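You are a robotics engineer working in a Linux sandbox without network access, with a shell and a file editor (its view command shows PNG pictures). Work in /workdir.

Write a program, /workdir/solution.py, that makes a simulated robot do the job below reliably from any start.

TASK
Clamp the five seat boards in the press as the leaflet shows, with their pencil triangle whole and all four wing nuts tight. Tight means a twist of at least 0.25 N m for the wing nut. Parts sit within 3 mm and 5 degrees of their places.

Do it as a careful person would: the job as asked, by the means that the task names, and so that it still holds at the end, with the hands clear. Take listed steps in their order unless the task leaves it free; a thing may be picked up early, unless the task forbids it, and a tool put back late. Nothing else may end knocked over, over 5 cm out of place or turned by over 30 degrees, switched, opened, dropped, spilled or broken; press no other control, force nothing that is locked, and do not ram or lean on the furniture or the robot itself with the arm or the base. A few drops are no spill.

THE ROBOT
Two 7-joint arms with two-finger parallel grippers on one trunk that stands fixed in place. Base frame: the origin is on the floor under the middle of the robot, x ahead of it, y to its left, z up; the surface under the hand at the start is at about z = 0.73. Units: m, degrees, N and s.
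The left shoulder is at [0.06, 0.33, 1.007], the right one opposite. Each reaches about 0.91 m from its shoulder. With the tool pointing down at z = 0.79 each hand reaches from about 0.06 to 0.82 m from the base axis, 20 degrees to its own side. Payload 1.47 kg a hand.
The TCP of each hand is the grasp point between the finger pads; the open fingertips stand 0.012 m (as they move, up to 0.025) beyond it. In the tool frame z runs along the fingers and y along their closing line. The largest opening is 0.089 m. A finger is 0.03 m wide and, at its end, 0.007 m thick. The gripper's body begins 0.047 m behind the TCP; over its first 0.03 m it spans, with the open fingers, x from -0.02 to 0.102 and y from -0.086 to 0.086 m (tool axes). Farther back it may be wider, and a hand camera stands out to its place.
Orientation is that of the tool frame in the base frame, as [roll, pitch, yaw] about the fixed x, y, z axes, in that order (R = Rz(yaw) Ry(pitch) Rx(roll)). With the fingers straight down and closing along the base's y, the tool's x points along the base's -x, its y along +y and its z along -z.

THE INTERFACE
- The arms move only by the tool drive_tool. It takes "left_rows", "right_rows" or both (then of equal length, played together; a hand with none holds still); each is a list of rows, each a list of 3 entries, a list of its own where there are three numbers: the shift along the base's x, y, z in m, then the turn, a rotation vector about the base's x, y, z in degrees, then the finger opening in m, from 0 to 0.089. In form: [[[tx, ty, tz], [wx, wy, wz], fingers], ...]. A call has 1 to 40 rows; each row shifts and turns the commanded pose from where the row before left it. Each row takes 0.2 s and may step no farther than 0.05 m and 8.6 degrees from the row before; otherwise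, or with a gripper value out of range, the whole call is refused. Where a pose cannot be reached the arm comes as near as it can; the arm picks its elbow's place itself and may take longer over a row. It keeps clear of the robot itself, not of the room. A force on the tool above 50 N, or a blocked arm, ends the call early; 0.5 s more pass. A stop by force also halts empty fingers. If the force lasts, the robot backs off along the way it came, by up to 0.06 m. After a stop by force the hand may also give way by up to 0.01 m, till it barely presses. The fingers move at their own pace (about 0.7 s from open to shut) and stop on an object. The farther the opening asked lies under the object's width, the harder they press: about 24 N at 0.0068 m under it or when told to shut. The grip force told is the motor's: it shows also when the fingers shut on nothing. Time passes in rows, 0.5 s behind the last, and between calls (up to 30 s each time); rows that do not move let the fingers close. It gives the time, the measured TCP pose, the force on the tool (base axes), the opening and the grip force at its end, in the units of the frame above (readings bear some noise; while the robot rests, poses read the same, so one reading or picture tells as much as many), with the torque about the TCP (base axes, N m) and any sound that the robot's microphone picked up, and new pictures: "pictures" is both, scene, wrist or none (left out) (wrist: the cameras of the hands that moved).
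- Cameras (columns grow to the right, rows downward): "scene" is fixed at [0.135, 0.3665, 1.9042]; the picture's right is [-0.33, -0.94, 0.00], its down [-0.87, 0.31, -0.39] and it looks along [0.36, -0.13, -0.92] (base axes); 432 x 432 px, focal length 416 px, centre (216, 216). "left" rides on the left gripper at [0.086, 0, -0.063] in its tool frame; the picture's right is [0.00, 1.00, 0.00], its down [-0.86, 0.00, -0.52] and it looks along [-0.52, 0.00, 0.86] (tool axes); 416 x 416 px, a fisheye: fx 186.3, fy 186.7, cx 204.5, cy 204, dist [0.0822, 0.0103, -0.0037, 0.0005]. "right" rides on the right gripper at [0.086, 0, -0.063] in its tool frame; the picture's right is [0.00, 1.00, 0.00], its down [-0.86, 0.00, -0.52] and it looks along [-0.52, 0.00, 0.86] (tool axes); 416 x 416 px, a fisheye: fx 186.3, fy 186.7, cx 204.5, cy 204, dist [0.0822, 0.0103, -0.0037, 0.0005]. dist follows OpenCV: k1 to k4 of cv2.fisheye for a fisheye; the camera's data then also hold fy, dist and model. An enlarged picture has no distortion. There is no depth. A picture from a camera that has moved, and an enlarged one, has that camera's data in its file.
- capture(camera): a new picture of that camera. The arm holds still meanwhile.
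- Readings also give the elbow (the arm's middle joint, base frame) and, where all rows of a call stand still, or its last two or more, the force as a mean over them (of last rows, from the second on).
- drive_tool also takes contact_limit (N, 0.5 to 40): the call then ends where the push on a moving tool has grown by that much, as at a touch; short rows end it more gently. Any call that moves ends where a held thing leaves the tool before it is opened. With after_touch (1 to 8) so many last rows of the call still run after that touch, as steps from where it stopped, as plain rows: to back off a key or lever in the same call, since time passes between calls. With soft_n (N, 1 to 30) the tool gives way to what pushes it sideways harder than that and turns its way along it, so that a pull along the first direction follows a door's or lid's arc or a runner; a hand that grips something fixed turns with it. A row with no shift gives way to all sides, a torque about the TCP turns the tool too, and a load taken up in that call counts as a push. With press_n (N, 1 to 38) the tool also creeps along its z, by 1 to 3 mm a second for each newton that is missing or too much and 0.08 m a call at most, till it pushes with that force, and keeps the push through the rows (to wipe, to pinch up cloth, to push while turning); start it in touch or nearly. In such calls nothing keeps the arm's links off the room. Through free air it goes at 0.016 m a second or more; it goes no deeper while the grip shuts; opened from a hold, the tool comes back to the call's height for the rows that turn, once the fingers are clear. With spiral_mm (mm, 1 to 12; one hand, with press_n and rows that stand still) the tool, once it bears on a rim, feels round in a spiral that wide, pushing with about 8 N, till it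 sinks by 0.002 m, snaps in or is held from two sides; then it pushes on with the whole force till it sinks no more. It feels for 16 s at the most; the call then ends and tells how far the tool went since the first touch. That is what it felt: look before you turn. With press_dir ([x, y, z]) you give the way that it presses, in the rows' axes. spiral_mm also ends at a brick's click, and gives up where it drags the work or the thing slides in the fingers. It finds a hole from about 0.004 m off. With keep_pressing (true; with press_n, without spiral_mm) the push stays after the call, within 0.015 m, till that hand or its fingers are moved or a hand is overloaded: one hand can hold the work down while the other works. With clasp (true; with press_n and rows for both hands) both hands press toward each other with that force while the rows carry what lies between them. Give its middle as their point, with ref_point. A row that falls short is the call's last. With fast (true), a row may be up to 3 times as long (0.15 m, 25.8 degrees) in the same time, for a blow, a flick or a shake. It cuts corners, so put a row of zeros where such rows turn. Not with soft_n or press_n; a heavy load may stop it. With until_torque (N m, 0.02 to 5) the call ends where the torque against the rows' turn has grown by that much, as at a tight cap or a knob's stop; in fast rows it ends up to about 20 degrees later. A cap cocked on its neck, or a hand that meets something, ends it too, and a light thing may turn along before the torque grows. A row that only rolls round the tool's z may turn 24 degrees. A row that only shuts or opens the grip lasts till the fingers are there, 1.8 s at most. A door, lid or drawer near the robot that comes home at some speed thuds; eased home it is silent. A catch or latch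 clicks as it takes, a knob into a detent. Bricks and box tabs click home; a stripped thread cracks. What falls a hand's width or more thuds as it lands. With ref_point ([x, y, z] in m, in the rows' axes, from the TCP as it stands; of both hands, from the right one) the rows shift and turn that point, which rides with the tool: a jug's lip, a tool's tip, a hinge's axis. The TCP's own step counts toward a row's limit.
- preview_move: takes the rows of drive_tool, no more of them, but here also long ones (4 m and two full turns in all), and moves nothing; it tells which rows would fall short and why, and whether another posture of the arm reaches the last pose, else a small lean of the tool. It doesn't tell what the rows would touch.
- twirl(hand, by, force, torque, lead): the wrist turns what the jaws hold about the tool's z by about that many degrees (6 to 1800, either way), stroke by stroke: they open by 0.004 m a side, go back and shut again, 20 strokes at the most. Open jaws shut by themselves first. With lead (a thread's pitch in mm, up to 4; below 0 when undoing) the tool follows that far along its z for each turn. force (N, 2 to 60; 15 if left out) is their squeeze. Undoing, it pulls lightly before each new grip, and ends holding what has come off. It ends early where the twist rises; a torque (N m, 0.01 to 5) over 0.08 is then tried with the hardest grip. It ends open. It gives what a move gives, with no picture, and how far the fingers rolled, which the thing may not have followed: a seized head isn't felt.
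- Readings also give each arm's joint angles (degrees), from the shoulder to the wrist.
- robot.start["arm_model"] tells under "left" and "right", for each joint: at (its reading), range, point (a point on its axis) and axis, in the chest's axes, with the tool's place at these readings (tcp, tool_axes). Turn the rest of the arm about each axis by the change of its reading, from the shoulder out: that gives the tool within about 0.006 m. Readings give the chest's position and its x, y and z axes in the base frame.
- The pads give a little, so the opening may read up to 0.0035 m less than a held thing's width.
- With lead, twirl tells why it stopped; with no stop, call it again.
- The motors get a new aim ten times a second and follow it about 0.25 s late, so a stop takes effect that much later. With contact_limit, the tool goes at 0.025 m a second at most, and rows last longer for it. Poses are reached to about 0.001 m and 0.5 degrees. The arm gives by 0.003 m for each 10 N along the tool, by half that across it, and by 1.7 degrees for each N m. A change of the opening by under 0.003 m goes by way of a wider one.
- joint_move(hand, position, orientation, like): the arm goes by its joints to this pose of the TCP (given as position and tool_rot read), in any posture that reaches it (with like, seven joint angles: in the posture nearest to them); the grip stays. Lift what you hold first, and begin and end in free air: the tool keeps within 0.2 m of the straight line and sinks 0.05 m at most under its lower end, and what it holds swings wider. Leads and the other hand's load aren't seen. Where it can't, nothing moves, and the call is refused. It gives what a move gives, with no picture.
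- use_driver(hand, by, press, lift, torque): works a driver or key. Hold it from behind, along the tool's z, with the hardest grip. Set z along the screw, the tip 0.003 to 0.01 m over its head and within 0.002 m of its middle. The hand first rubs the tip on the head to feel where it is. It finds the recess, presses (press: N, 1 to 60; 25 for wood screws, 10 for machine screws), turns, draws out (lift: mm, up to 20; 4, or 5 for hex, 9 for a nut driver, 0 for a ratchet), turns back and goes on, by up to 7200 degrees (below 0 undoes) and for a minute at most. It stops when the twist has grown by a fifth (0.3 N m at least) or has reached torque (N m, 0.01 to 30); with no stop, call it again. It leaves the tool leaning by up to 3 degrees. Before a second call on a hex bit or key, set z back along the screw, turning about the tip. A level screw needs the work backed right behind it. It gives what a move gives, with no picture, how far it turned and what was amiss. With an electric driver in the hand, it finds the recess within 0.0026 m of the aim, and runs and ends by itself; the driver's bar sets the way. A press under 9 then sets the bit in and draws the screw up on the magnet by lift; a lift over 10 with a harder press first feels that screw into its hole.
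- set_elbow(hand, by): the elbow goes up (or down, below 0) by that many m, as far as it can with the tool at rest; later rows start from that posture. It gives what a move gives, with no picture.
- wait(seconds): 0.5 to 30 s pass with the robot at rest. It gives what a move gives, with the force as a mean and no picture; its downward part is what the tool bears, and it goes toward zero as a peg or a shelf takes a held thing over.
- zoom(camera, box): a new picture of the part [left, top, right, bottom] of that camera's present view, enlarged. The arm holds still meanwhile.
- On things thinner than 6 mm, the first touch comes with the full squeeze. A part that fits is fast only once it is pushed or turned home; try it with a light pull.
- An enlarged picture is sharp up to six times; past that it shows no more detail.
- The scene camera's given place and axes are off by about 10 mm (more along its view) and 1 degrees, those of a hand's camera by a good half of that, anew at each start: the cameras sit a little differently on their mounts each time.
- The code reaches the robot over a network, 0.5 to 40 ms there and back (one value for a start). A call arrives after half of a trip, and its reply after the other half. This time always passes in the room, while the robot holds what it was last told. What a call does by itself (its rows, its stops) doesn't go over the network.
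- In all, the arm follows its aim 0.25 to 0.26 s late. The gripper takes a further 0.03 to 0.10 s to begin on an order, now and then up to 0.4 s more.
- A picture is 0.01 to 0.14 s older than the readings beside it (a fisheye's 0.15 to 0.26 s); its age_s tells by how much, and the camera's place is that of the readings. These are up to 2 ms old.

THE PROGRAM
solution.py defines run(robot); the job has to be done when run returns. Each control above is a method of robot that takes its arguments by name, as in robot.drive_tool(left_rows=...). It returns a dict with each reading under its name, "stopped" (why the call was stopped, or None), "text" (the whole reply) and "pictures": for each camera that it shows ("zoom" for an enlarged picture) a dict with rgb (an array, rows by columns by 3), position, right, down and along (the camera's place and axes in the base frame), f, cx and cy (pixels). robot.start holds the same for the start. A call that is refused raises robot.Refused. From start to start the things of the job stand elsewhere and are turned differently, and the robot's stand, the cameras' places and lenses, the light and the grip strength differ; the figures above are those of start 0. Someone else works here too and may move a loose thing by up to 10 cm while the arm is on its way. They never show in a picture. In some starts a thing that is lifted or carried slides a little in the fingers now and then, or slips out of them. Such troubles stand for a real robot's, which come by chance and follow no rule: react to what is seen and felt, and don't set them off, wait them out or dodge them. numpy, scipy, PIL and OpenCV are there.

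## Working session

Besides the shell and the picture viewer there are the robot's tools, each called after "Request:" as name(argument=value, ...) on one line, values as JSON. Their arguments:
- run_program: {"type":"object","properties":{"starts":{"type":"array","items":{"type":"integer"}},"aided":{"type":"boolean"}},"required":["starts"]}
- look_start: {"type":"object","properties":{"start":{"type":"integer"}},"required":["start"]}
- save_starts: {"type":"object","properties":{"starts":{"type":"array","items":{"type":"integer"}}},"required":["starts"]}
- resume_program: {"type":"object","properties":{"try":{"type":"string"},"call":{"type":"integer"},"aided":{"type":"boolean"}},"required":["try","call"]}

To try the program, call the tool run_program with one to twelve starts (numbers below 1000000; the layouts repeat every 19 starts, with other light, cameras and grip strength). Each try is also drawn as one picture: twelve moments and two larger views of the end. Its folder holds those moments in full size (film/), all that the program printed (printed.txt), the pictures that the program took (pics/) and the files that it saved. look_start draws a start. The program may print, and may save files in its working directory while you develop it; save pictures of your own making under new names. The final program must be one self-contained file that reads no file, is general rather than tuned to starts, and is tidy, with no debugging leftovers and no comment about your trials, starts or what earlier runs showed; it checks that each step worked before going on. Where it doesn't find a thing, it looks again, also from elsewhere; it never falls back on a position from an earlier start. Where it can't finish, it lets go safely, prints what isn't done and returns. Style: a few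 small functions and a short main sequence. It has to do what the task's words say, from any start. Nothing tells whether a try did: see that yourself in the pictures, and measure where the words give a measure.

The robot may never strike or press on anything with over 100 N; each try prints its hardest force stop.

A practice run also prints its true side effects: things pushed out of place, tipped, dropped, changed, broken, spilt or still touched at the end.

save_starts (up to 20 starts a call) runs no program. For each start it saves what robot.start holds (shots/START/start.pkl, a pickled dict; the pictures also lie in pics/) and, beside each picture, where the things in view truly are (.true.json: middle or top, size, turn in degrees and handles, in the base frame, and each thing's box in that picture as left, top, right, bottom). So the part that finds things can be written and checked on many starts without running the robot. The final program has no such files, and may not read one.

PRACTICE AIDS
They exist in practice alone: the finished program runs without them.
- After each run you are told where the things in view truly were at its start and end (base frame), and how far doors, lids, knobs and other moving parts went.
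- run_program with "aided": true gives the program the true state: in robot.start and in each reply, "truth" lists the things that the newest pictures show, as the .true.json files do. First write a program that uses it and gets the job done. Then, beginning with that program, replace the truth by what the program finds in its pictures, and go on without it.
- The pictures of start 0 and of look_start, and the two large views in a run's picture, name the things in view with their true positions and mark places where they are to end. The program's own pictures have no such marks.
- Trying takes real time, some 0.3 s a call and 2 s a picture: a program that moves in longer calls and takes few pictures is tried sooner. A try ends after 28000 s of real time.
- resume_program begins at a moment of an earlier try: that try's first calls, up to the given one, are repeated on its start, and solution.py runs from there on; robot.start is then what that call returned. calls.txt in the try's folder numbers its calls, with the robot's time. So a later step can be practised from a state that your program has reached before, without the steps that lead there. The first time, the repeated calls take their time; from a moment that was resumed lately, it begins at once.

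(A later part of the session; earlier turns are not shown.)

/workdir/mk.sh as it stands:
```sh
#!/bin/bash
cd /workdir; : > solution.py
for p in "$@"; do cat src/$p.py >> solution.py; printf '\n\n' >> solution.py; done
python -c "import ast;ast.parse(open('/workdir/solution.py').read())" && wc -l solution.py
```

```bash
cd /workdir && ls && wc -l src/*.py && cat m.sh && cat src/a_base.py
```

```text
cal.pkl
cal1.py
cal2.py
cal3.py
dev.py
fitm.py
fix4.npy
lg.sh
m.png
m.sh
m2.png
mk.sh
mont.py
off.py
p1.txt
p2.txt
pics
runs
shots
show.py
solution.py
src
src_bak1
start0
t2.py
t3.py
t4.py
t5.py
t6.py
t7.py
t8.py
t9.py
t_b.py
t_cal.py
t_dim.py
t_j.py
t_lost.py
t_map.py
t_plan.py
t_table.py
t_way.py
tr.sh
worlds.pkl
worlds.py
z4.npy
   350 src/a_base.py
   264 src/b_shapes.py
    79 src/c_map.py
   310 src/d_bench.py
   201 src/e_plan.py
   216 src/f_work.py
   238 src/g_steps.py
   247 src/h_lost.py
    42 src/x0.py
    59 src/x1.py
    75 src/x_drop.py
    50 src/x_main.py
    79 src/x_probe.py
    10 src/x_survey.py
    77 src/z_dev.py
  2297 total
./mk.sh a_base b_shapes c_map d_bench e_plan f_work g_steps h_lost z_dev ${1:-x_main}
"""Clamp five seat boards in the press: boards, wedge, bars, washers, wing nuts.

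Units are metres, degrees and newtons, in the robot's base frame. A part's frame has its
origin in the middle of its foot, x along its length and z up.
"""
import collections
import functools
import itertools

import cv2
import numpy as np
from scipy.ndimage import gaussian_filter, gaussian_filter1d, grey_erosion, maximum_filter, maximum_filter1d
from scipy.optimize import least_squares
from scipy.spatial import ConvexHull
from scipy.spatial.transform import Rotation

TABLE = 0.73
X, Y, Z = np.eye(3)

# The press, in its own frame: x away from the robot, y to the left, z up from the table.
PLATE = (0.246, 0.350)
TRAY = (0.222, 0.250)
FLOOR, RIM, RIM_WIDTH, STUD_TOP = 0.022, 0.034, 0.012, 0.0855
STUDS = [(x, y) for x in (0.075, -0.075) for y in (0.152, -0.152)]
PITCH, NUT_SEAT, TIGHT = 0.00125, 0.0758, 0.42

# The arm and the hand.
ARM_FOLDED, ARM_SPAN, WRIST_BACK, WRIST_ASIDE = 0.245, 0.642, 0.247, 0.076
WIDE_OPEN, CLEAR_OF_WINGS = 0.089, 0.058
CAMERA = np.array([0.086, 0, -0.063])


class Trouble(Exception):
    """A step went wrong in a way that a fresh look and another try may mend."""


# ---------------------------------------------------------------- geometry

def turn(axis, degrees=1.0):
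    return Rotation.from_rotvec(np.multiply(axis, degrees), degrees=True).as_matrix()


def turn_between(start, end):
    return Rotation.from_matrix(end @ start.T).as_rotvec(degrees=True)


def wrap(degrees, period=360):
    return (degrees + period / 2) % period - period / 2


def bearing(vector):
    return np.degrees(np.arctan2(vector[..., 1], vector[..., 0]))


def unit(vector):
    return vector / (np.linalg.norm(vector, axis=-1, keepdims=True) + 1e-12)


class Pose:
    """A rigid frame. `a @ b` chains two frames; `a(points)` maps points out of a frame."""

    def __init__(self, p=(0, 0, 0), R=np.eye(3)):
        self.p, self.R = np.array(p, float), R

    def __matmul__(self, other):
        return Pose(self(other.p), self.R @ other.R)

    def __call__(self, points):
        return np.asarray(points) @ self.R.T + self.p

    def inverse(self):
        return Pose(-self.p @ self.R, self.R.T)

    def shifted(self, by):
        return Pose(self.p + by, self.R)

    def turned(self, R, about):
        return Pose(about + R @ (self.p - about), R @ self.R)

    @property
    def yaw(self):
        return bearing(self.R[:, 0])


def flat(x, y, z=TABLE, yaw=0.0):
    return Pose((x, y, z), turn(Z, yaw))


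def tool_axes(heading, lean=(0, 0, 0)):
    """Fingers down with the camera towards `heading`, then leant by a level rotation vector."""
    return turn(lean) @ turn(Z, heading) @ turn(X, 180)


def heading_and_lean(R):
    axis = np.cross(-Z, R[:, 2])
    lean = unit(axis) * np.degrees(np.arctan2(np.linalg.norm(axis), -R[2, 2]))
    return bearing(turn(-lean) @ R[:, 0]), lean


class Box:
    def __init__(self, pose, low, high):
        low, high = np.minimum(low, high), np.maximum(low, high)
        self.pose, self.half = Pose(pose((low + high) / 2), pose.R), (high - low) / 2

    def corners(self):
        return self.pose(np.array(list(itertools.product((-1, 1), repeat=3))) * self.half)

    def crossing(self, start, step, margin):
        """At which multiples of their steps lines enter the box and leave it."""
        half, start, step = self.half + margin, (start - self.pose.p) @ self.pose.R, step @ self.pose.R + 1e-12
        a, b = (-half - start) / step, (half - start) / step
        return np.minimum(a, b).max(-1), np.maximum(a, b).min(-1)

    def hides(self, eye, points, margin):
        enters, leaves = self.crossing(eye, points - eye, margin)
        return np.maximum(enters, 0) < np.minimum(leaves, 1)

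    def top(self, points, margin):
        """The height of the box over or under each point; 0 where there is none."""
        enters, leaves = self.crossing(points * (1, 1, 0), Z, margin)
        return np.where(enters < leaves, leaves - margin, 0)


def gaps(these, those):
    """For each of `those` boxes, its least distance from `these` along a separating axis."""
    (p, a, g), (q, b, h) = [[np.array(column) for column in
                             zip(*[(box.pose.p, box.pose.R.T, box.half) for box in boxes])]
                            for boxes in (these, those)]
    a, b = np.broadcast_arrays(a[:, None], b[None])
    crossed = np.cross(a[:, :, :, None], b[:, :, None]).reshape(*a.shape[:2], 9, 3)
    axes = np.concatenate([a, b, unit(crossed + 1e-7)], 2).swapaxes(2, 3)
    apart = np.abs((q - p[:, None])[:, :, None] @ axes)
    apart -= g[:, None, None] @ np.abs(a @ axes) + h[None, :, None] @ np.abs(b @ axes)
    return apart.max((2, 3)).min(0)


def fingertip(opening):
    """How far the fingertips stand beyond the TCP."""
    return np.interp(opening, (0, 0.02, 0.035, 0.05, 0.07, 0.089),
                     (0.0243, 0.0248, 0.0242, 0.0225, 0.0183, 0.012))


def hand_boxes(pose, opening):
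    """Finger pads, finger backs and knuckles, then the body, the camera and the wrist."""
    tip, gap = fingertip(opening), opening / 2
    finger = [((-0.016, gap, tip - 0.04), (0.016, gap + 0.007, tip)),
              ((-0.013, gap, tip - 0.055), (0.013, gap + 0.015, tip - 0.010)),
              ((-0.009, gap, -0.09), (0.009, 0.058 + 0.65 * gap, tip - 0.055))]
    sides = [np.multiply(box, (1, side, 1)) for box in finger for side in (1, -1)]
    rest = [((-0.027, -0.053, -0.09), (0.027, 0.053, -0.046)),
            ((-0.058, -0.053, -0.20), (0.04, 0.053, -0.083)),
            ((0.075, -0.014, -0.10), (0.112, 0.014, -0.058)),
            ((-0.07, -0.07, -0.33), (0.07, 0.07, -0.19))]
    return [Box(pose, *box) for box in sides + rest]


# ---------------------------------------------------------------- pictures

class View:
    """A hand camera's picture. `mount` holds the camera's lever from the TCP and its twist."""

    def __init__(self, picture, hand):
        self.rgb = picture["rgb"]
        self.focal = np.array([picture["f"], picture.get("fy", picture["f"])])
        self.centre = np.array([picture["cx"], picture["cy"]]) - 0.5
        self.lens = picture["dist"] if picture.get("model") == "fisheye" else None
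        self.given = camera_axes(picture)
        self.tool, self.opening = hand.pose, hand.width
        self.mount(hand.mount)

    def mount(self, mount):
        self.eye = self.tool.p + self.given @ mount[:3]
        self.axes = self.given @ Rotation.from_rotvec(mount[3:]).as_matrix()

    def project(self, points):
        q = (points - self.eye) @ self.axes
        if self.lens is None:
            return q[..., :2] / np.maximum(q[..., 2:], 1e-4) * self.focal + self.centre
        angle = np.arctan2(np.linalg.norm(q[..., :2], axis=-1), q[..., 2])
        radius = angle * np.polyval([*self.lens[::-1], 1], angle ** 2)
        return unit(q[..., :2]) * radius[..., None] * self.focal + self.centre

    def sees(self, points, boxes=()):
        """Which points lie in the picture, hidden neither by the hand nor by `boxes`."""
        pixels = self.project(points)
        seen = ((pixels > 2) & (pixels < len(self.rgb) - 3)).all(-1)
        seen &= unit(points - self.eye) @ self.axes[:, 2] > 0.48
        for box in hand_boxes(self.tool, self.opening)[:7] + list(boxes):
            seen &= ~box.hides(self.eye, points, 0.0015)
        return seen

    def colours(self, pixels):
        pixels = pixels.astype(np.float32)
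        return cv2.remap(self.rgb.astype(np.float32), pixels[..., 0], pixels[..., 1],
                         cv2.INTER_LINEAR)

    def tint(self, colours):
        """Redness and blueness beyond those of the greenest parts of the picture."""
        def ratios(rgb):
            logs = np.log(rgb + 3.0)
            return logs[..., ::2] - logs[..., 1:2]

        pixels = cv2.resize(self.rgb, (52, 52), interpolation=cv2.INTER_AREA).reshape(-1, 3)
        lit = ratios(pixels[pixels[:, 1] > 30])
        green = np.median(lit[np.argsort(lit.max(1))[:len(lit) // 6]], 0)
        return ratios(colours) - green


def camera_axes(picture):
    axes = np.array([picture["right"], picture["down"], picture["along"]]).T
    return Rotation.from_matrix(axes).as_matrix()


# ---------------------------------------------------------------- one arm

class Hand:
    def __init__(self, robot, name):
        self.robot, self.name = robot, name
        self.side = 1 if name == "left" else -1
        start = robot.start
        self.shoulder = np.add(start["arm_model"][name]["point"][0], start["chest position"])
        self.read(start)
        self.opening = WIDE_OPEN
        picture = start["pictures"][name]
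        self.mount = np.r_[(picture["position"] - self.pose.p) @ camera_axes(picture), 0, 0, 0]
        self.lens, self.press = View(picture, self), None

    def read(self, reply):
        angles = reply[self.name + "_tool_rot"]
        self.pose = Pose(reply[self.name + "_position"],
                         Rotation.from_euler("xyz", angles, degrees=True).as_matrix())
        self.joints = np.array(reply[self.name + "_joint angles"])
        wrist = self.arm_bearing(self.pose.p) + self.side * self.joints[6]
        self.heading = wrist + wrap(heading_and_lean(self.pose.R)[0] - wrist)
        self.width = reply[self.name + "_width"]
        self.force = np.array(reply[self.name + "_ft_force"])
        self.torque = np.array(reply[self.name + "_wrist_torque"])
        self.stopped = reply["stopped"]

    def arm_bearing(self, point):
        return bearing(point - self.shoulder)

    def wrist(self, pose):
        """The way from the shoulder to the wrist for this pose of the tool: across it and along it."""
        arm = pose.p - self.shoulder
        return np.linalg.norm(arm @ pose.R[:, :2], axis=-1) - WRIST_ASIDE, arm @ pose.R[:, 2] - WRIST_BACK

    def stretch(self, pose):
        return np.hypot(*self.wrist(pose))

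    def twist(self, pose):
        """How far the arm's last joint is from its middle at this pose of the tool."""
        return np.abs(bearing((pose.p - self.shoulder) @ pose.R))

    def overbend(self, pose):
        """By how many degrees the wrist would be too near to straight, where the arm may flip."""
        bend = np.arctan2(*self.wrist(pose)) - np.arccos(np.minimum(self.stretch(pose) / ARM_SPAN, 1))
        return np.maximum(15 - np.degrees(bend), 0)

    def strain(self, pose):
        """A cost for how awkward a pose is for the arm."""
        return self.twist(pose) / 200 + 3 * max(self.stretch(pose) - 0.6, 0) + self.overbend(pose) / 12

    def reaches(self, pose):
        return self.twist(pose) < 150 and ARM_FOLDED < self.stretch(pose) < ARM_SPAN

    def spin(self, heading, goal):
        """The turn from a heading to the goal's, the way round that the wrist's joint allows."""
        arm, end = self.arm_bearing(goal.p), heading_and_lean(goal.R)[0]
        return wrap(end - heading) if abs(wrap(end - heading)) < 15 else arm + wrap(end - arm) - heading

    def path(self, start, heading, goal, step):
        """Poses a row apart from start to goal."""
        lean, end_lean = heading_and_lean(start.R)[1], heading_and_lean(goal.R)[1]
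        spin = self.spin(heading, goal)
        swing = np.hypot(spin, np.linalg.norm(end_lean - lean))
        rows = int(max(np.linalg.norm(goal.p - start.p) / step, swing / min(2 + 300 * step, 7.5))) + 1
        return [Pose(start.p + (goal.p - start.p) * s,
                     tool_axes(heading + spin * s, lean + (end_lean - lean) * s))
                for s in np.arange(1, rows + 1) / rows]

    def route(self, *goals, step=0.045):
        poses, heading = [self.pose], self.heading
        for goal in goals:
            for pose in self.path(poses[-1], heading, goal, step):
                heading += wrap(heading_and_lean(pose.R)[0] - heading)
                poses.append(pose)
        return poses[1:]

    def drive(self, poses, openings=None, **options):
        """Play the poses as rows. Returns whether all of them ran."""
        rows = [[(b.p - a.p).round(6).tolist(), turn_between(a.R, b.R).round(4).tolist(), float(opening)]
                for a, b, opening in zip([self.pose] + poses, poses, openings or itertools.repeat(self.opening))]
        for first in range(0, len(rows), 40):
            reply = self.robot.drive_tool(**{self.name + "_rows": rows[first:first + 40]}, **options)
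            self.read(reply)
            if self.stopped:
                return False
        return True

    def move(self, *goals, step=0.045):
        poses = self.route(*goals, step=step)
        if not self.drive(poses + poses[-1:]):
            raise Trouble(f"the {self.name} hand was stopped: {self.stopped}")

    def shift(self, by):
        self.move(self.pose.shifted(by), step=0.02)

    def settle(self, goal, within=0.002):
        """Move to the goal, and again if the arm misses it."""
        for _ in range(3):
            self.move(goal, step=0.02)
            miss = np.linalg.norm(goal.p - self.pose.p)
            if miss < within:
                break
        if miss > 0.004:
            raise Trouble(f"the {self.name} hand falls short of its goal")

    def feel(self, *goals, limit, step=0.004):
        """Go slowly. Returns whether the hand got there untouched."""
        poses = self.route(*goals, step=step)
        return self.drive(poses + poses[-1:], contact_limit=limit)

    def fingers(self, opening):
        self.opening = opening
        self.drive([self.pose] * 2)

    def capture(self):
        return View(self.robot.capture(camera=self.name)["pictures"][self.name], self)

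    def as_at_start(self, points):
        """Where points would lie if they had stayed with the hand since its first picture."""
        self.lens.mount(self.mount)
        return self.lens.tool(self.pose.inverse()(points))

    def pixels(self, points):
        return self.lens.project(self.as_at_start(points))

    def sees(self, points):
        self.lens.opening = self.width
        return self.lens.sees(self.as_at_start(points))

    def zoom(self, points, margin=6):
        """An enlarged picture round the given points."""
        pixels, size = self.pixels(np.atleast_2d(points)), len(self.lens.rgb)
        low, high = np.clip([pixels.min(0), pixels.max(0)], 25, size - 25)
        half = np.clip((high - low).max() / 2 + margin, 32, 135)
        middle = np.clip((low + high) / 2, half, size - half)
        box = np.r_[middle - half, middle + half].round(1).tolist()
        return View(self.robot.zoom(camera=self.name, box=box)["pictures"]["zoom"], self)
```

```bash
cd /workdir && cat src/b_shapes.py
```

```text
# ---------------------------------------------------------------- shapes

class Solid:
    """A convex solid. An edge is a row of two ends and the normals of the faces that meet."""

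    def __init__(self, corners, piece=0.012):
        hull = ConvexHull(corners)
        self.planes, edges = hull.equations, []
        for face, k in np.ndindex(hull.neighbors.shape):
            other = hull.neighbors[face, k]
            normals = self.planes[[face, other], :3]
            if other > face and normals[0] @ normals[1] < 0.9999:
                a, b = hull.points[np.delete(hull.simplices[face], k)]
                cuts = np.linspace(a, b, int(np.linalg.norm(b - a) / piece) + 2)
                edges += [(p, q, *normals) for p, q in zip(cuts, cuts[1:])]
        self.edges = np.array(edges)

    def hides(self, eye, points):
        height = points @ self.planes[:, :3].T + self.planes[:, 3] - 0.0002
        rate = (eye - points) @ self.planes[:, :3].T + 1e-12
        cross = -height / rate
        return np.where(rate < 0, cross, 0).max(1).clip(0) < np.where(rate > 0, cross, 1).min(1)


def block(length, width, bottom, top, x=0.0, y=0.0):
    corners = itertools.product((x - length / 2, x + length / 2),
                                (y - width / 2, y + width / 2), (bottom, top))
    return Solid(np.array(list(corners)))


def circle(radius, centre, count):
    angles = np.linspace(0, 2 * np.pi, count + 1)
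    radius *= 2 / (1 + np.cos(np.pi / count))
    return centre + radius * np.stack([np.cos(angles), np.sin(angles), 0 * angles], 1)


def cone(foot, top, height):
    return Solid(np.vstack([circle(foot, 0 * Z, 20)[1:], circle(top, height * Z, 20)[1:]]))


def prism(profile, thickness, axes=(0, 1, 2)):
    corners = [(x, y, z) for x, z in profile for y in (-thickness / 2, thickness / 2)]
    return Solid(np.array(corners)[:, axes], 0.006)


def ring(radius, centre, count=10):
    """The edges of a circle on a part's top, or at height 0 on its underside."""
    points, normal = circle(radius, np.array(centre), count), Z if centre[2] else -Z
    return np.array([(p, q, normal, normal) for p, q in zip(points, points[1:])])


class Shape:
    """Solids and circles. A shape with a tint is an outline: it shows by its colour alone."""

    def __init__(self, solids, rings=(), tint=None):
        self.solids, self.rings, self.tint = solids, list(rings), tint

    def edges(self, eye):
        """The ends of the edges that show from `eye`, running clockwise round each solid."""
        shown = [edges[:, :2] for edges in self.rings if (eye - edges[0, 0]) @ edges[0, 2] > 0]
        shown.append(np.zeros((0, 2, 3)))
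        for solid in self.solids:
            ends, normals = solid.edges[:, :2], solid.edges[:, 2:]
            middle = ends.mean(1)
            facing = (normals * (eye - middle)[:, None]).sum(2) > 0
            keep = facing[:, 0] != facing[:, 1]
            if self.tint is None:
                keep |= facing[:, 0] & ((normals[:, 0] * normals[:, 1]).sum(1) < 0.6)
            for other in self.solids:
                if other is not solid:
                    keep &= ~other.hides(eye, middle)
            outward = np.cross(ends[:, 1] - ends[:, 0], middle - eye)
            clockwise = (outward * normals.sum(1)).sum(1) > 0
            shown.append(np.where(clockwise[:, None, None], ends, ends[:, ::-1])[keep])
        return np.concatenate(shown)


def press_shape():
    walls = [block(RIM_WIDTH, TRAY[1] + 2 * RIM_WIDTH, FLOOR, RIM, x=s * (TRAY[0] + RIM_WIDTH) / 2)
             for s in (1, -1)]
    walls += [block(TRAY[0], RIM_WIDTH, FLOOR, RIM, y=s * (TRAY[1] + RIM_WIDTH) / 2)
              for s in (1, -1)]
    return Shape([block(*PLATE, 0, FLOOR)] + walls,
                 [ring(0.003, (x, y, STUD_TOP), 12) for x, y in STUDS])


PRESS = press_shape()
PRESS_OUTLINE = Shape([Solid(np.vstack([solid.edges[:, 0] for solid in PRESS.solids]))], tint=(1, 0))
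LEAFLET = Shape([prism([(0, 0), (0.002, 0), (0.07, 0.11), (0.068, 0.11)], 0.425)], tint=(0.7, 0.7))


class Kind:
    """A kind of part. `suits` tells from redness and blueness how well a colour suits it.
    `ups` are the directions in it that may be up when it is set down; the earlier, the better."""

    def __init__(self, name, size, tint, suits, ups, solids=None, rings=(), pencil=None):
        self.name, self.size, self.suits = name, np.array(size), suits
        solids = [block(size[0], size[1], 0, size[2])] if solids is None else solids
        self.shape, self.pencil = Shape(solids, rings), pencil
        self.outline = Shape(solids, tint=unit(np.array(tint))) if solids else self.shape
        middles = [solid.edges[:, :2].mean(1) for solid in solids] or [rings[0][:, 0]]
        self.skin = np.vstack([0.7 * points + 0.3 * points.mean(0) for points in middles])
        self.edges = np.vstack([solid.edges for solid in solids] + list(rings))
        self.middle = self.size * Z / 2
        self.rests = [self.resting(up) for up in ups]

    def resting(self, up):
        """The part's pose on a floor at height 0, with this direction up and its middle over the origin."""
        R = turn(X, 180) if up[2] < -0.99 else Rotation.align_vectors(Z, up)[0].as_matrix()
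        return Pose(np.r_[-R[:2] @ self.middle, -(self.edges[:, :2] @ R[2]).min()], R)

    def twins(self):
        """The turns that leave the part looking the same, its pencil lines apart."""
        flips = (0,) if self in (WEDGE, NUT) else (0, 180)
        return [Pose().turned(turn(Z, spin) @ turn(X, flip), self.middle)
                for flip in flips for spin in range(0, 360, 5 if self is WASHER else 180)]

    def paint(self, view, colours):
        overexposed = ramp(colours[..., 0], 225, 245) * (self is BAR)
        return np.maximum(self.suits(*np.moveaxis(view.tint(colours), -1, 0)), overexposed)

    def box(self, pose):
        return Box(pose, self.size * (-0.5, -0.5, 0), self.size * (0.5, 0.5, 1))


def ramp(value, none, full):
    return np.clip((value - none) / (full - none), 0, 1)


def board_kind(index):
    """A seat board, with points on its share of the pencil triangle, whose tip lies to +y."""
    width, edge = BOARD_WIDTHS[index], sum(BOARD_WIDTHS[:index])
    depths = np.linspace(max(edge + 0.005, 0.012), min(edge + width - 0.005, 0.198), 12)
    pencil = [(side * 0.245 * (depth - 0.0067), edge + width / 2 - depth, 0.02)
              for depth in depths for side in (1, -1)]
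    return Kind(f"board {index + 1}", (0.22, width, 0.02), (0.62, -0.37),
                lambda red, blue: ramp(red, 0.25, 0.45) * ramp(blue, -0.05, -0.2),
                (Z, X, -X, Y, -Y, -Z), pencil=np.array(pencil))


BOARD_WIDTHS = (0.048, 0.036, 0.052, 0.040, 0.044)
BOARDS = [board_kind(index) for index in range(5)]
WEDGE_END = [(s * y, z) for y, z in ((0.01, 0), (0.015, 0.01), (0.015, 0.046)) for s in (1, -1)]
WEDGE = Kind("wedge", (0.08, 0.03, 0.046), (0.8, -0.05),
             lambda red, blue: ramp(red + blue, 0.35, 0.55) * ramp(red, 0.4, 0.6), (Z, X, -X, Y, -Z),
             [prism(WEDGE_END, 0.08, (1, 0, 2))])
BAR = Kind("bar", (0.338, 0.03, 0.026), (0.33, -0.08),
           lambda red, blue: ramp(red - blue, 0.1, 0.25) * ramp(red, 0.65, 0.45), (Z, X, -X, Y),
           rings=[ring(0.0055, (x, 0, z)) for z in (0.026, 0) for x in (0.152, -0.152)])
WASHER = Kind("washer", (0.026, 0.026, 0.008), (0.24, 0.22),
              lambda red, blue: ramp(blue, -0.05, 0.08) * ramp(abs(red - blue), 0.25, 0.12), (Z, Y), [],
              [ring(r, (0, 0, z), count) for z in (0.008, 0) for r, count in ((0.0128, 24), (0.0046, 10))])
WING = np.array([(6, 2), (14, 3), (21.5, 11.5), (21, 19), (18, 21.2), (12.7, 21.2), (6, 9)]) / 1000
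WING_TIP = np.array([0, 0, 0.014])
NUT = Kind("wing nut", (0.044, 0.017, 0.022), (0.33, -0.8),
           lambda red, blue: ramp(-blue - 0.75 * red, 0.03, 0.25) * ramp(red, 0, 0.1),
           [turn(X, tilt) @ Z for tilt in (0, 28, 122, -122, 180)],
           [cone(0.0085, 0.008, 0.0106)] + [prism(WING * (s, 1), 0.0036) for s in (1, -1)],
           [ring(0.0043, (0, 0, z)) for z in (0.0106, 0)])


# ---------------------------------------------------------------- fitting shapes to pictures

class Edges:
    """How strong the picture's edges are across those of a posed shape, within `reach`."""

    def __init__(self, view, shape, pose, reach, boxes=()):
        ends = shape.edges(pose.inverse()(view.eye))
        pixels = view.project(pose(ends))
        keep = view.sees(pose(ends), boxes).all(1)
        keep &= np.linalg.norm(pixels[:, 1] - pixels[:, 0], axis=1) > 2
        self.view, self.points, pixels = view, ends[keep].mean(1), pixels[keep]
        self.lengthwise = np.abs(unit(ends[keep, 1] - ends[keep, 0])[:, 0]) > 0.6
        middle, ends = pose(self.points), pose(ends[keep])
        self.pixels = view.project(middle)
        self.normals = unit(pixels[:, 1] - pixels[:, 0]) @ [[0, -1], [1, 0]]
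        aside = middle + 0.001 * unit(np.cross(ends[:, 1] - ends[:, 0], middle - view.eye))
        self.scale = 1000 * np.abs(((view.project(aside) - self.pixels) * self.normals).sum(1))
        self.faint = 0.05 if shape.tint is None else 0.15
        self.offsets, self.strength = np.linspace(-reach, reach, 3), np.zeros((0, 3))
        if not keep.any():
            return
        step = 0.6 / np.median(self.scale)
        self.offsets = step * np.arange(-int(reach / step) - 3, int(reach / step) + 4)
        along = np.linspace(pixels[:, 0], pixels[:, 1], 12)[1:-1, :, None]
        across = (self.normals * self.scale[:, None])[:, None] * self.offsets[:, None]
        colours = np.mean([view.colours(start + across) for start in along], 0)
        if shape.tint is None:
            slope = gaussian_filter1d(np.sqrt(colours), 1.8, 1, 1, mode="nearest")
            self.strength = np.linalg.norm(slope, axis=2)
        else:
            slope = gaussian_filter1d(view.tint(colours) @ shape.tint, 2.2, 1, 1, mode="nearest")
            self.strength = np.maximum(-10 * slope, 0)

    def shift(self, pose):
        """How far each edge moves across itself, in metres, when the shape has this pose."""
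        return ((self.view.project(pose(self.points)) - self.pixels) * self.normals).sum(1) / self.scale

    def on_edges(self):
        """Which of the shape's edges lie on the strongest edge of their profile, or nearly so."""
        leeway = 1.01 * (self.offsets[1] - self.offsets[0]) + 0.005 * np.abs(self.points[:, :1])
        here = (self.strength * (np.abs(self.offsets) < leeway)).max(1)
        far_end = ~self.lengthwise & (np.abs(self.points[:, 0]) > 0.1)
        least = np.maximum(self.faint, 0.15 * far_end * np.percentile(np.r_[here, 0], 75))
        return (here > least) & (here > 0.6 * self.strength.max(1))

    def peaks(self):
        """The offset of the likeliest edge in each profile, and whether there is one."""
        left, middle, right = self.strength[:, :-2], self.strength[:, 1:-1], self.strength[:, 2:]
        nearness = np.exp(-1.2 * (self.offsets[1:-1] / self.offsets[-1]) ** 2)
        score = middle * nearness * (middle >= np.maximum(left, right))
        best = np.arange(len(score)), score.argmax(1)
        bend = np.minimum(left[best] - 2 * middle[best] + right[best], -1e-9)
        between = np.clip(0.5 * (left[best] - right[best]) / bend, -0.5, 0.5)
        step = self.offsets[1] - self.offsets[0]
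        return self.offsets[best[1] + 1] + between * step, score[best] > self.faint


def search(view, shape, model, spans, boxes=()):
    """The three numbers, each within its span, for which model(numbers) lies best on edges."""
    probe = Edges(view, shape, model(np.zeros(3)), 0.001, boxes)
    if len(probe.points) < 4:
        return np.zeros(3)
    slopes = np.array([probe.shift(model(row / 10)) * 10 for row in np.diag(spans)])
    reaches = np.abs(slopes).max(1)
    edges = Edges(view, shape, model(np.zeros(3)), min(reaches.sum(), 1.6 * reaches.max()), boxes)
    step = edges.offsets[1] - edges.offsets[0]
    counts = np.clip(reaches / (1.5 * step), 1, 13).astype(int)
    blur = max(1, 0.4 * (reaches / counts).max() / step)
    merit = gaussian_filter1d(edges.strength / (edges.strength + 0.25), blur, 1)
    grid = np.array(list(itertools.product(*[np.linspace(-1, 1, 2 * n + 1) for n in counts])))
    index = np.clip((grid @ slopes - edges.offsets[0]) / step + 0.5, 0, len(edges.offsets) - 1)
    return grid[merit[np.arange(len(merit)), index.astype(int)].sum(1).argmax()] * spans


def refine(views, shape, model, guess, spans, reaches=(0.002, 0.001), boxes=()):
    """The model's numbers by least squares on the nearest edges, within ever smaller reaches."""
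    for reach in reaches:
        edges = [Edges(view, shape, model(guess), reach, boxes) for view in views]
        peaks, found = map(np.concatenate, zip(*[e.peaks() for e in edges]))
        slack = np.concatenate([reach / 7 + 0.4 / e.scale for e in edges])

        def misses(numbers):
            pose = model(numbers)
            return (np.concatenate([e.shift(pose) for e in edges]) - peaks) / slack

        guess = least_squares(lambda x: np.r_[misses(x)[found], 0.5 * x / spans], guess,
                              x_scale=spans, loss="cauchy", max_nfev=25).x
    return guess


def agreement(views, shape, pose, boxes=(), trust=0):
    """The share of a shape's visible edges that the pictures bear out, lengthwise and across.
    With trust, it is not held against the shape that its ends are hidden."""
    edges = [Edges(view, shape, pose, 0.003, boxes) for view in views]
    borne = np.concatenate([e.on_edges() for e in edges])
    lengthwise = np.concatenate([e.lengthwise for e in edges])
    sides, ends = borne[lengthwise], np.r_[borne[~lengthwise], [1] * trust]
    return np.sqrt(sides.sum() / max(len(sides), 3) * ends.sum() / max(len(ends), 3))


def sliding(pose):
    """The model of a thing that may shift and turn on its support."""
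    return lambda n: Pose(pose.p + (n[0], n[1], 0), turn(Z, n[2]) @ pose.R)
```

```bash
cd /workdir && cat src/c_map.py src/d_bench.py
```

```text
def locate(views, kind, model, spans, boxes=(), trust=0):
    """The pose within the spans at which a part fits the pictures best, and how well."""
    spans, view, fits = np.array(spans), views[0], []
    for shape in dict.fromkeys([kind.outline, kind.shape]):
        numbers = search(view, shape, model, spans, boxes)
        numbers = refine(views, shape, model, numbers, spans, (0.003,), boxes)
        pose = model(refine(views, kind.shape, model, numbers, spans, boxes=boxes))
        skin = pose(kind.skin)
        colours = view.colours(view.project(skin)[None])[0, view.sees(skin, boxes)]
        painted = kind.paint(view, colours).sum() / max(len(colours), 1)
        fits.append((pose, agreement(views, kind.shape, pose, boxes, trust) * min(1, (2 if kind.size[0] < 0.05 else 1.25) * painted)))
    return max(fits, key=lambda fit: fit[1])


def pencil_shade(view, kind, pose, boxes=()):
    """How much darker than the wood beside them this board's pencil lines show."""
    lines = pose(kind.pencil[:, None] + np.outer((0, -0.005, 0.005), X))
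    red = view.colours(view.project(lines))[view.sees(lines, boxes).all(1), :, 0] + 1
    return np.mean(1 - red[:, 0] / red[:, 1:].min(1)) if len(red) > 5 else 0


# ---------------------------------------------------------------- finding things

class Map:
    """A picture laid out on a level plane."""
    STEP = 0.002

    def __init__(self, view, centre, half, height, boxes=()):
        steps = np.arange(-int(half / self.STEP), int(half / self.STEP) + 1) * self.STEP
        grid = np.meshgrid(centre[0] + steps, centre[1] + steps, TABLE + height)
        self.points = np.stack(grid, -1)[:, :, 0]
        self.view, self.seen = view, view.sees(self.points, boxes)
        self.colours = view.colours(view.project(self.points))
        self.tint = view.tint(self.colours)

    def on_table(self, pose):
        """Whether the work table's green shows near this place."""
        near = self.seen & (np.linalg.norm(self.points - pose.p, axis=-1) < 0.07)
        return (np.abs(self.tint[near]).max(-1) < 0.25).sum() > 0.15 * near.sum()

    def rectangles(self, paint, length, width, yaws):
        """How well a lone rectangle of this paint fits at each point, and at which yaw."""
        reach = int(np.hypot(length, width) / 2 / self.STEP) + 6
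        offsets = np.stack(np.meshgrid(*[np.arange(-reach, reach + 1) * self.STEP] * 2), -1)
        paint, scores = (paint * self.seen).astype(np.float32), []
        for yaw in yaws:
            outside = np.abs(offsets @ turn(Z, yaw)[:2, :2]) - (length / 2, width / 2)
            inside = outside.max(-1) < 0
            ends, sides = [(outside[..., k] > 0.003) & (outside[..., k] < 0.011)
                           & (outside[..., 1 - k] < 0) for k in (0, 1)]
            kernel = inside / inside.sum() - 0.3 * ends / ends.sum() - 0.5 * sides / sides.sum()
            scores.append(cv2.filter2D(paint, -1, kernel.astype(np.float32)))
        return np.max(scores, 0), yaws[np.argmax(scores, 0)]

    def discs(self, radius):
        """How well a disc that is greyer than its surroundings fits at each point."""
        layers = np.dstack([np.sqrt(self.colours) / 8, 2 * self.tint]).astype(np.float32)
        layers, contrasts = cv2.GaussianBlur(layers, (0, 0), 0.8), []
        for spoke in circle(1 / self.STEP, 0, 12)[1:, :2]:
            inner, outer = [np.roll(layers, np.round(-spoke[::-1] * r).astype(int), (0, 1))
                            for r in (radius - 0.004, radius + 0.005)]
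            step = inner - outer
            contrasts.append(np.abs(step[..., :3].mean(-1)) + step[..., 3:].min(-1))
        return 2 * np.sort(contrasts, 0)[1:6].mean(0) * self.seen, np.zeros(self.seen.shape)

    def candidates(self, kind, count):
        """The likeliest places of a part of this kind, best first."""
        length, width = kind.size[:2]
        if kind is WASHER:
            scores, yaws = self.discs(length / 2)
        else:
            scores, yaws = self.rectangles(kind.paint(self.view, self.colours), length, width,
                                           np.arange(0, 180, max(3, 0.6 / length)))
        for _ in range(count):
            best = np.unravel_index(scores.argmax(), scores.shape)
            pose = flat(*self.points[best][:2], yaw=yaws[best])
            yield pose, scores[best]
            near = np.abs(pose.inverse()(self.points)[..., :2]) < (0.8 * length, max(width, 0.03))
            scores[near.all(-1)] = 0
class Part:
    def __init__(self, kind, pose):
        self.kind, self.pose, self.placed, self.hand = kind, pose, False, None

    @property
    def box(self):
        return self.kind.box(self.pose)

    @property
    def middle(self):
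        return self.pose(self.kind.middle)

    @property
    def rest(self):
        """The number of its kind's rest that the part is nearest to."""
        return int(np.argmax([rest.R[2] @ self.pose.R[2] for rest in self.kind.rests]))

    def lies_at(self, poses, within=0.0027):
        corners = self.box.corners()
        return any(np.linalg.norm(pose(self.kind.middle) - self.middle) < within
                   and np.linalg.norm(self.kind.box(pose).corners() - corners, axis=1).max() < 2 * within
                   for pose in poses)

    def lies_on_table(self):
        return self.lies_at([flat(*self.pose.p[:2], TABLE, self.pose.yaw)], 0.0022)


class Bench:
    """The two hands and what is known of the things before them. `handled` is the part whose
    place is in doubt if something goes wrong, and `goals` are the poses meant for it."""

    def __init__(self, robot):
        self.hands = [Hand(robot, "left"), Hand(robot, "right")]
        self.press, self.fixtures, self.parts = None, [], []
        self.hold, self.handled, self.goals = None, None, []

    def set_up(self, press, leaflet):
        self.press = press
        half, inner = np.array(PLATE) / 2, np.array(TRAY) / 2
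        self.fixtures = [Box(press, (*-half, 0), (*half, FLOOR))]
        for s in (1, -1):
            outer = inner + RIM_WIDTH
            self.fixtures += [Box(press, (s * inner[0], -outer[1], 0), (s * outer[0], outer[1], RIM)),
                              Box(press, (-outer[0], s * inner[1], 0), (outer[0], s * outer[1], RIM))]
        self.fixtures += [Box(press @ Pose((x, y, 0)), (-0.004, -0.004, 0), (0.004, 0.004, STUD_TOP))
                          for x, y in STUDS]
        self.fixtures += [Box(leaflet @ Pose(R=turn(Y, 32)), (-0.003, -0.217, 0), (0.01, 0.217, 0.31)),
                          Box(leaflet, (0, -0.217, 0), (0.2, 0.217, 0.004))]

    def boxes(self, *but):
        return self.fixtures + [part.box for part in self.parts if part not in but]

    def has_room(self, points):
        """Which points lie well within the edges of the table."""
        local = self.press.inverse()(points)
        return (local[..., 0] > -0.39) & (np.abs(local[..., 1]) < 0.57)

    def loose(self, kind=None):
        return [part for part in self.parts if not part.placed and kind in (None, part.kind)]

    def missing(self, kind):
        return STOCK.count(kind) - sum(part.kind is kind for part in self.parts)

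    def use(self, hand):
        """Get a hand ready: park the other one, and this one too if its arm has twisted."""
        for other in self.hands:
            if other is not hand or hand.joints[5] < 0 or abs(hand.joints[2]) > 70:
                park(self, other)


SEEN = 0.65
STOCK = BOARDS + [WEDGE] + 2 * [BAR] + 4 * [WASHER] + 4 * [NUT]


# ---------------------------------------------------------------- going about

def within_reach(hand, pose):
    """The pose, drawn towards the shoulder as far as the arm needs."""
    inward = unit((hand.shoulder - pose.p) * (1, 1, 0))
    while hand.stretch(pose) > ARM_SPAN:
        pose = pose.shifted(0.002 * inward)
    return pose


def cheapest_cells(costs, start, end):
    """The chain of neighbouring grid cells that leads from start to end at the least cost."""
    steps = np.array(list(itertools.product((-1, 0, 1), repeat=3)))
    lengths = np.linalg.norm(steps, axis=1)
    total = np.full(costs.shape, np.inf)
    total[end] = 0
    for _ in range(120):
        onward = grey_erosion(total, structure=-lengths.reshape(3, 3, 3), mode="nearest")
        total = np.minimum(total, onward + costs)
    cells = [np.array(start)]
    while total[tuple(cells[-1])] > 0:
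        near = np.clip(cells[-1] + steps[lengths > 0], 0, np.array(costs.shape) - 1)
        cells.append(near[(total[tuple(near.T)] + 0.5 * lengths[lengths > 0]).argmin()])
    return np.array(cells, float)


def bare_way(bench, hand, goal, load, held):
    """A way that keeps a load over bare table as far as can be, in case it slips."""
    cell, spin = np.array([0.02, 0.02, 12]), hand.spin(hand.heading, goal)
    low = np.array([0.16, -0.66, min(-spin, 0) - 48])
    grid = np.stack(np.meshgrid(np.arange(44), np.arange(76), [0], indexing="ij"), -1)[:, :, 0] * cell
    points = grid + (*low[:2], TABLE + 0.07)
    heights = np.where(bench.has_room(points), 0, 0.3)
    for box in bench.boxes(load):
        heights = np.maximum(heights, box.top(points, 0.012) - TABLE)
    costs = []
    for angle in np.arange(low[2], max(-spin, 0) + 49, cell[2]):
        R = turn(Z, angle) @ goal.R
        under = load.kind.box(Pose(grid[15, 15] + Z, R) @ held).top(grid[:31, :31], 0.014) > 0
        twist = hand.heading + spin + angle - hand.arm_bearing(points)
        stretch = hand.stretch(Pose(points, R))
        awkward = (stretch > ARM_SPAN) | (stretch < ARM_FOLDED + 0.02) | (np.abs(twist) > 165)
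        costs.append(0.5 + (cv2.dilate(heights, under.astype(np.uint8)) / 0.011) ** 2
                     + 40 * awkward + hand.overbend(Pose(points, R)))
    ends = [tuple(np.round((np.r_[pose.p[:2], angle] - low) / cell).astype(int))
            for pose, angle in ((hand.pose, -spin), (goal, 0))]
    way = low + cell * gaussian_filter1d(cheapest_cells(np.dstack(costs), *ends), 1, 0, mode="nearest")
    return [Pose((x, y, goal.p[2]), turn(Z, angle) @ goal.R) for x, y, angle in way[1:-1]]


def travel(bench, hand, goal, opening=None, load=None, held=None):
    """Go up, across and down to the goal. A load is carried slowly and as low as is safe."""
    def boxes(pose):
        return hand_boxes(pose, max(hand.width, opening or 0)) + ([load.kind.box(pose @ held)] if load else [])

    def clear_height(pose):
        spare = min(box.corners()[:, 2].min() for box in boxes(pose)) - TABLE
        for lift in np.arange(0, 0.2, 0.01) + (0.028 - spare if load else max(0.055 - spare, 0)):
            lifted = within_reach(hand, pose.shifted(lift * Z))
            if not obstacles or gaps(boxes(lifted), obstacles).min() > 0.01:
                return lifted.p[2]
        return np.inf

    obstacles, step = bench.boxes(load), 0.015 if load else 0.04
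    detours = [[end.shifted(-back * X) for end in (hand.pose, goal) if back] for back in (0, 0.1, 0.2)]
    for corners in ([bare_way(bench, hand, goal, load, held)] if load else []) + detours:
        way = [hand.pose] + hand.route(*corners, goal, step=step)
        heights = maximum_filter1d([clear_height(pose) for pose in way], 5 if load else 3, mode="nearest")
        if np.isfinite(heights).all():
            break
    else:
        raise Trouble("no clear way")
    way = [within_reach(hand, Pose((*pose.p[:2], z), pose.R)) for pose, z in zip(way, heights)]
    if opening is not None and abs(opening - hand.opening) > 0.001:
        if way[0].p[2] > hand.pose.p[2] + 0.002:
            hand.move(way[0])
        hand.opening = opening
    hand.move(*way, goal, step=1.2 * step)


def park(bench, hand):
    """Bring the hand to rest beside the table's middle, with the arm in its usual posture."""
    rest = Pose((0.36, 0.48 * hand.side, 1.02), tool_axes(0))
    usual = np.array([-27, -28, 0, 134, 0, 73, -27])
    if np.linalg.norm(hand.pose.p - rest.p) > 0.02:
        travel(bench, hand, rest, WIDE_OPEN)
    if np.abs(hand.joints - usual).max() > 20:
        log('UNWIND', hand.name, hand.joints, mm(hand.pose.p))
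        hand.read(hand.robot.joint_move(hand=hand.name, position=rest.p.tolist(), orientation=[180, 0, 0],
                                        like=usual.tolist()))
        log('   ->', hand.joints, mm(hand.pose.p))


def look_at(bench, hand, spot, heading=0, distance=0.38, slant=12):
    """Take a picture of a spot from above, leaning the hand where the arm is too short."""
    arm = hand.arm_bearing(spot)
    for lean in range(0, 60, 5):
        R = tool_axes(arm + heading, turn(Z, arm) @ (0, -lean, 0))
        pose = Pose(spot - distance * R @ turn(Y, -slant) @ Z - R @ CAMERA, R)
        if hand.stretch(pose) < ARM_SPAN - 0.01 and not blocked(pose, [WIDE_OPEN], bench.boxes(), 0.012).any():
            break
    bench.use(hand)
    travel(bench, hand, within_reach(hand, pose), WIDE_OPEN)
    return hand.capture()


# ---------------------------------------------------------------- the press and the cameras

def find_press(bench):
    """A rough pose of the press."""
    for side, y, heading in ((0, 0.1, 15), (1, -0.1, -15), (0, 0.3, -30)):
        spot = np.array([0.64, y, TABLE])
        view = look_at(bench, bench.hands[side], spot, heading, 0.4)
        layout = Map(view, spot, 0.4, FLOOR)
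        paint = ramp(layout.tint[..., 0], 0.15, 0.35) * (layout.tint[..., 1] > -0.2)
        scores, yaws = layout.rectangles(paint, *PLATE, np.arange(-30, 31, 3))
        best = np.unravel_index(scores.argmax(), scores.shape)
        if scores[best] > 0.6:
            return flat(*layout.points[best][:2], yaw=yaws[best])
    raise Trouble("the press is not to be seen")


def calibrate(bench, hand, press):
    """Find how the hand's camera sits on its mount, and the press's exact pose, from its edges."""
    mount, views = hand.mount, []
    spans = np.array([0.006, 0.006, 0.01, 0.012, 0.012, 0.012, 0.03, 0.03, 3])

    def model(numbers):
        hand.mount = mount + numbers[:6]
        for view in views:
            view.mount(hand.mount)
        return sliding(press)(numbers[6:])

    for heading, x, y in ((-100, 0, 0.03), (0, -0.06, -0.09), (100, -0.03, 0.1)):
        views.append(look_at(bench, hand, press((x, y * hand.side, RIM)), -heading * hand.side, 0.32))
    numbers = refine(views, PRESS_OUTLINE, model, np.zeros(9), spans, (0.03, 0.02, 0.012, 0.008))
    numbers = refine(views, PRESS, model, numbers, spans, (0.004, 0.003, 0.002))
    for heading, y in ((-120, 0.152), (-30, 0.06), (60, 0.152), (130, 0.0)):
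        rough = model(numbers)
        spot = rough((-0.075, y * hand.side, STUD_TOP + 0.04))
        pose = Pose(spot, tool_axes(hand.arm_bearing(spot) + heading * hand.side))
        hand.move(within_reach(hand, pose))
        views.append(hand.capture())
        for x, y in STUDS:
            marks = rough([(x, y, STUD_TOP), (1.5 * x, 0.85 * y, RIM)])
            if hand.sees(marks[0]):
                views.append(hand.zoom(marks))
    hand.press = model(refine(views, PRESS, model, numbers, spans, (0.002, 0.0015, 0.001)))
    return agreement(views, PRESS, hand.press)


def get_bearings(bench):
    press = find_press(bench)
    for hand in bench.hands:
        if not any(calibrate(bench, hand, press) > 0.6 for _ in range(2)):
            raise Trouble(f"the {hand.name} camera does not make out the press")
        press = hand.press
        if not bench.fixtures:
            bench.set_up(press, find_leaflet(bench, hand))


def find_leaflet(bench, hand):
    """The pose of the leaflet's foot, which stands behind the press."""
    model, spans = sliding(hand.press @ Pose((0.17, 0, 0))), np.array([0.04, 0.08, 7])
    view = look_at(bench, hand, hand.press((0.03, 0, 0)), 15, 0.42)
    return model(refine([view], LEAFLET, model, search(view, LEAFLET, model, spans), spans,
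                        (0.012, 0.006)))


# ---------------------------------------------------------------- the parts

def close_ups(hand, kind, pose, margin=0.012):
    """Pictures of a part: one enlarged picture, or a plain one and its ends enlarged."""
    corners = Box(pose, kind.size * (-0.5, -0.5, 0) - margin, kind.size * (0.5, 0.5, 1) + margin).corners()
    if kind.size[0] < 0.1 or np.ptp(hand.pixels(corners), axis=0).max() < 190:
        return [hand.zoom(corners)]
    return [hand.capture()] + [hand.zoom(end, 20) for end in (corners[:4], corners[4:])
                               if hand.sees(end.mean(0))]


def examine(bench, hand, kind, pose):
    """Take a closer look at a likely part, and note it if it is one."""
    views, boxes = close_ups(hand, kind, pose), bench.boxes()
    spans = (0.012, 0.012, min(15, 0.8 / kind.size[0]))
    starts = [flat(x, 0, 0, spin) for spin in range(0, 180 if kind is NUT else 1, 30)
              for x in ((0, 0.015, -0.015, 0.03, -0.03) if kind is BAR else (0,))]
    pose, score = max((locate(views, kind, sliding(pose @ start), spans, boxes) for start in starts),
                      key=lambda fit: fit[1])
    if kind in BOARDS:
        ways = [(board, flat(*pose.p, pose.yaw + spin)) for board in BOARDS for spin in (0, 180)]
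        kind, pose = max(ways, key=lambda way: pencil_shade(views[0], *way, boxes))
        pose, score = locate(views, kind, sliding(pose), (0.004, 0.006, 1.5), boxes)
        score *= pencil_shade(views[0], kind, pose, boxes) > 0.18
    if score > SEEN and bench.missing(kind) > 0 and gaps([kind.box(pose)], boxes).min() > -0.005:
        bench.parts.append(Part(kind, pose))


def sighted(bench, hand, part, shift=0.006, least=0.57):
    """Whether a part lies about where it is thought to; if so, its pose is brought up to date."""
    round_ = part.kind is WASHER and not part.rest
    spans = (shift, shift, 0.01 if round_ else min(12, 60 * shift / part.kind.size[0]))
    pose, score = locate(close_ups(hand, part.kind, part.pose), part.kind, sliding(part.pose), spans,
                         bench.boxes(part), trust=3)
    if score > least:
        part.pose = pose
    return score > least


def survey(bench, hand, spot, heading=0):
    """Look over the table round a spot: forget the parts that have gone, note the missing ones."""
    spot = np.array([spot[0], spot[1], TABLE])
    view = look_at(bench, hand, spot, heading)
    for part in bench.loose():
        if np.linalg.norm(part.pose.p - spot) < 0.2 and view.sees(part.box.corners()).all():
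            if part.lies_on_table() and not sighted(bench, hand, part):
                bench.parts.remove(part)
    for kinds, least in ((BOARDS, 0.5), ([BAR], 0.42), ([WEDGE], 0.55), ([NUT], 0.15), ([WASHER], 0.4)):
        if any(bench.missing(kind) for kind in kinds):
            layout = Map(view, spot, 0.32, 0.8 * kinds[-1].size[2], bench.boxes())
            for pose, score in layout.candidates(kinds[-1], 8):
                if score > least and any(bench.missing(kind) for kind in kinds) and layout.on_table(pose):
                    examine(bench, hand, kinds[-1], pose)


def surveys():
    """Hand, spot and heading of the looks that cover the table, from ever new sides."""
    spots = [(0, 0.76, 0.52), (0, 0.45, 0.42), (1, 0.45, -0.28), (1, 0.78, -0.28), (1, 0.4, 0.03)]
    return [(side, (x + shift, y - shift), heading)
            for heading, shift in ((0, 0), (80, 0.04), (-80, -0.04)) for side, x, y in spots]


def find_parts(bench, kinds, looks):
    for side, spot, heading in looks:
        if not any(bench.missing(kind) for kind in kinds):
            return
        survey(bench, bench.hands[side], spot, heading)
```

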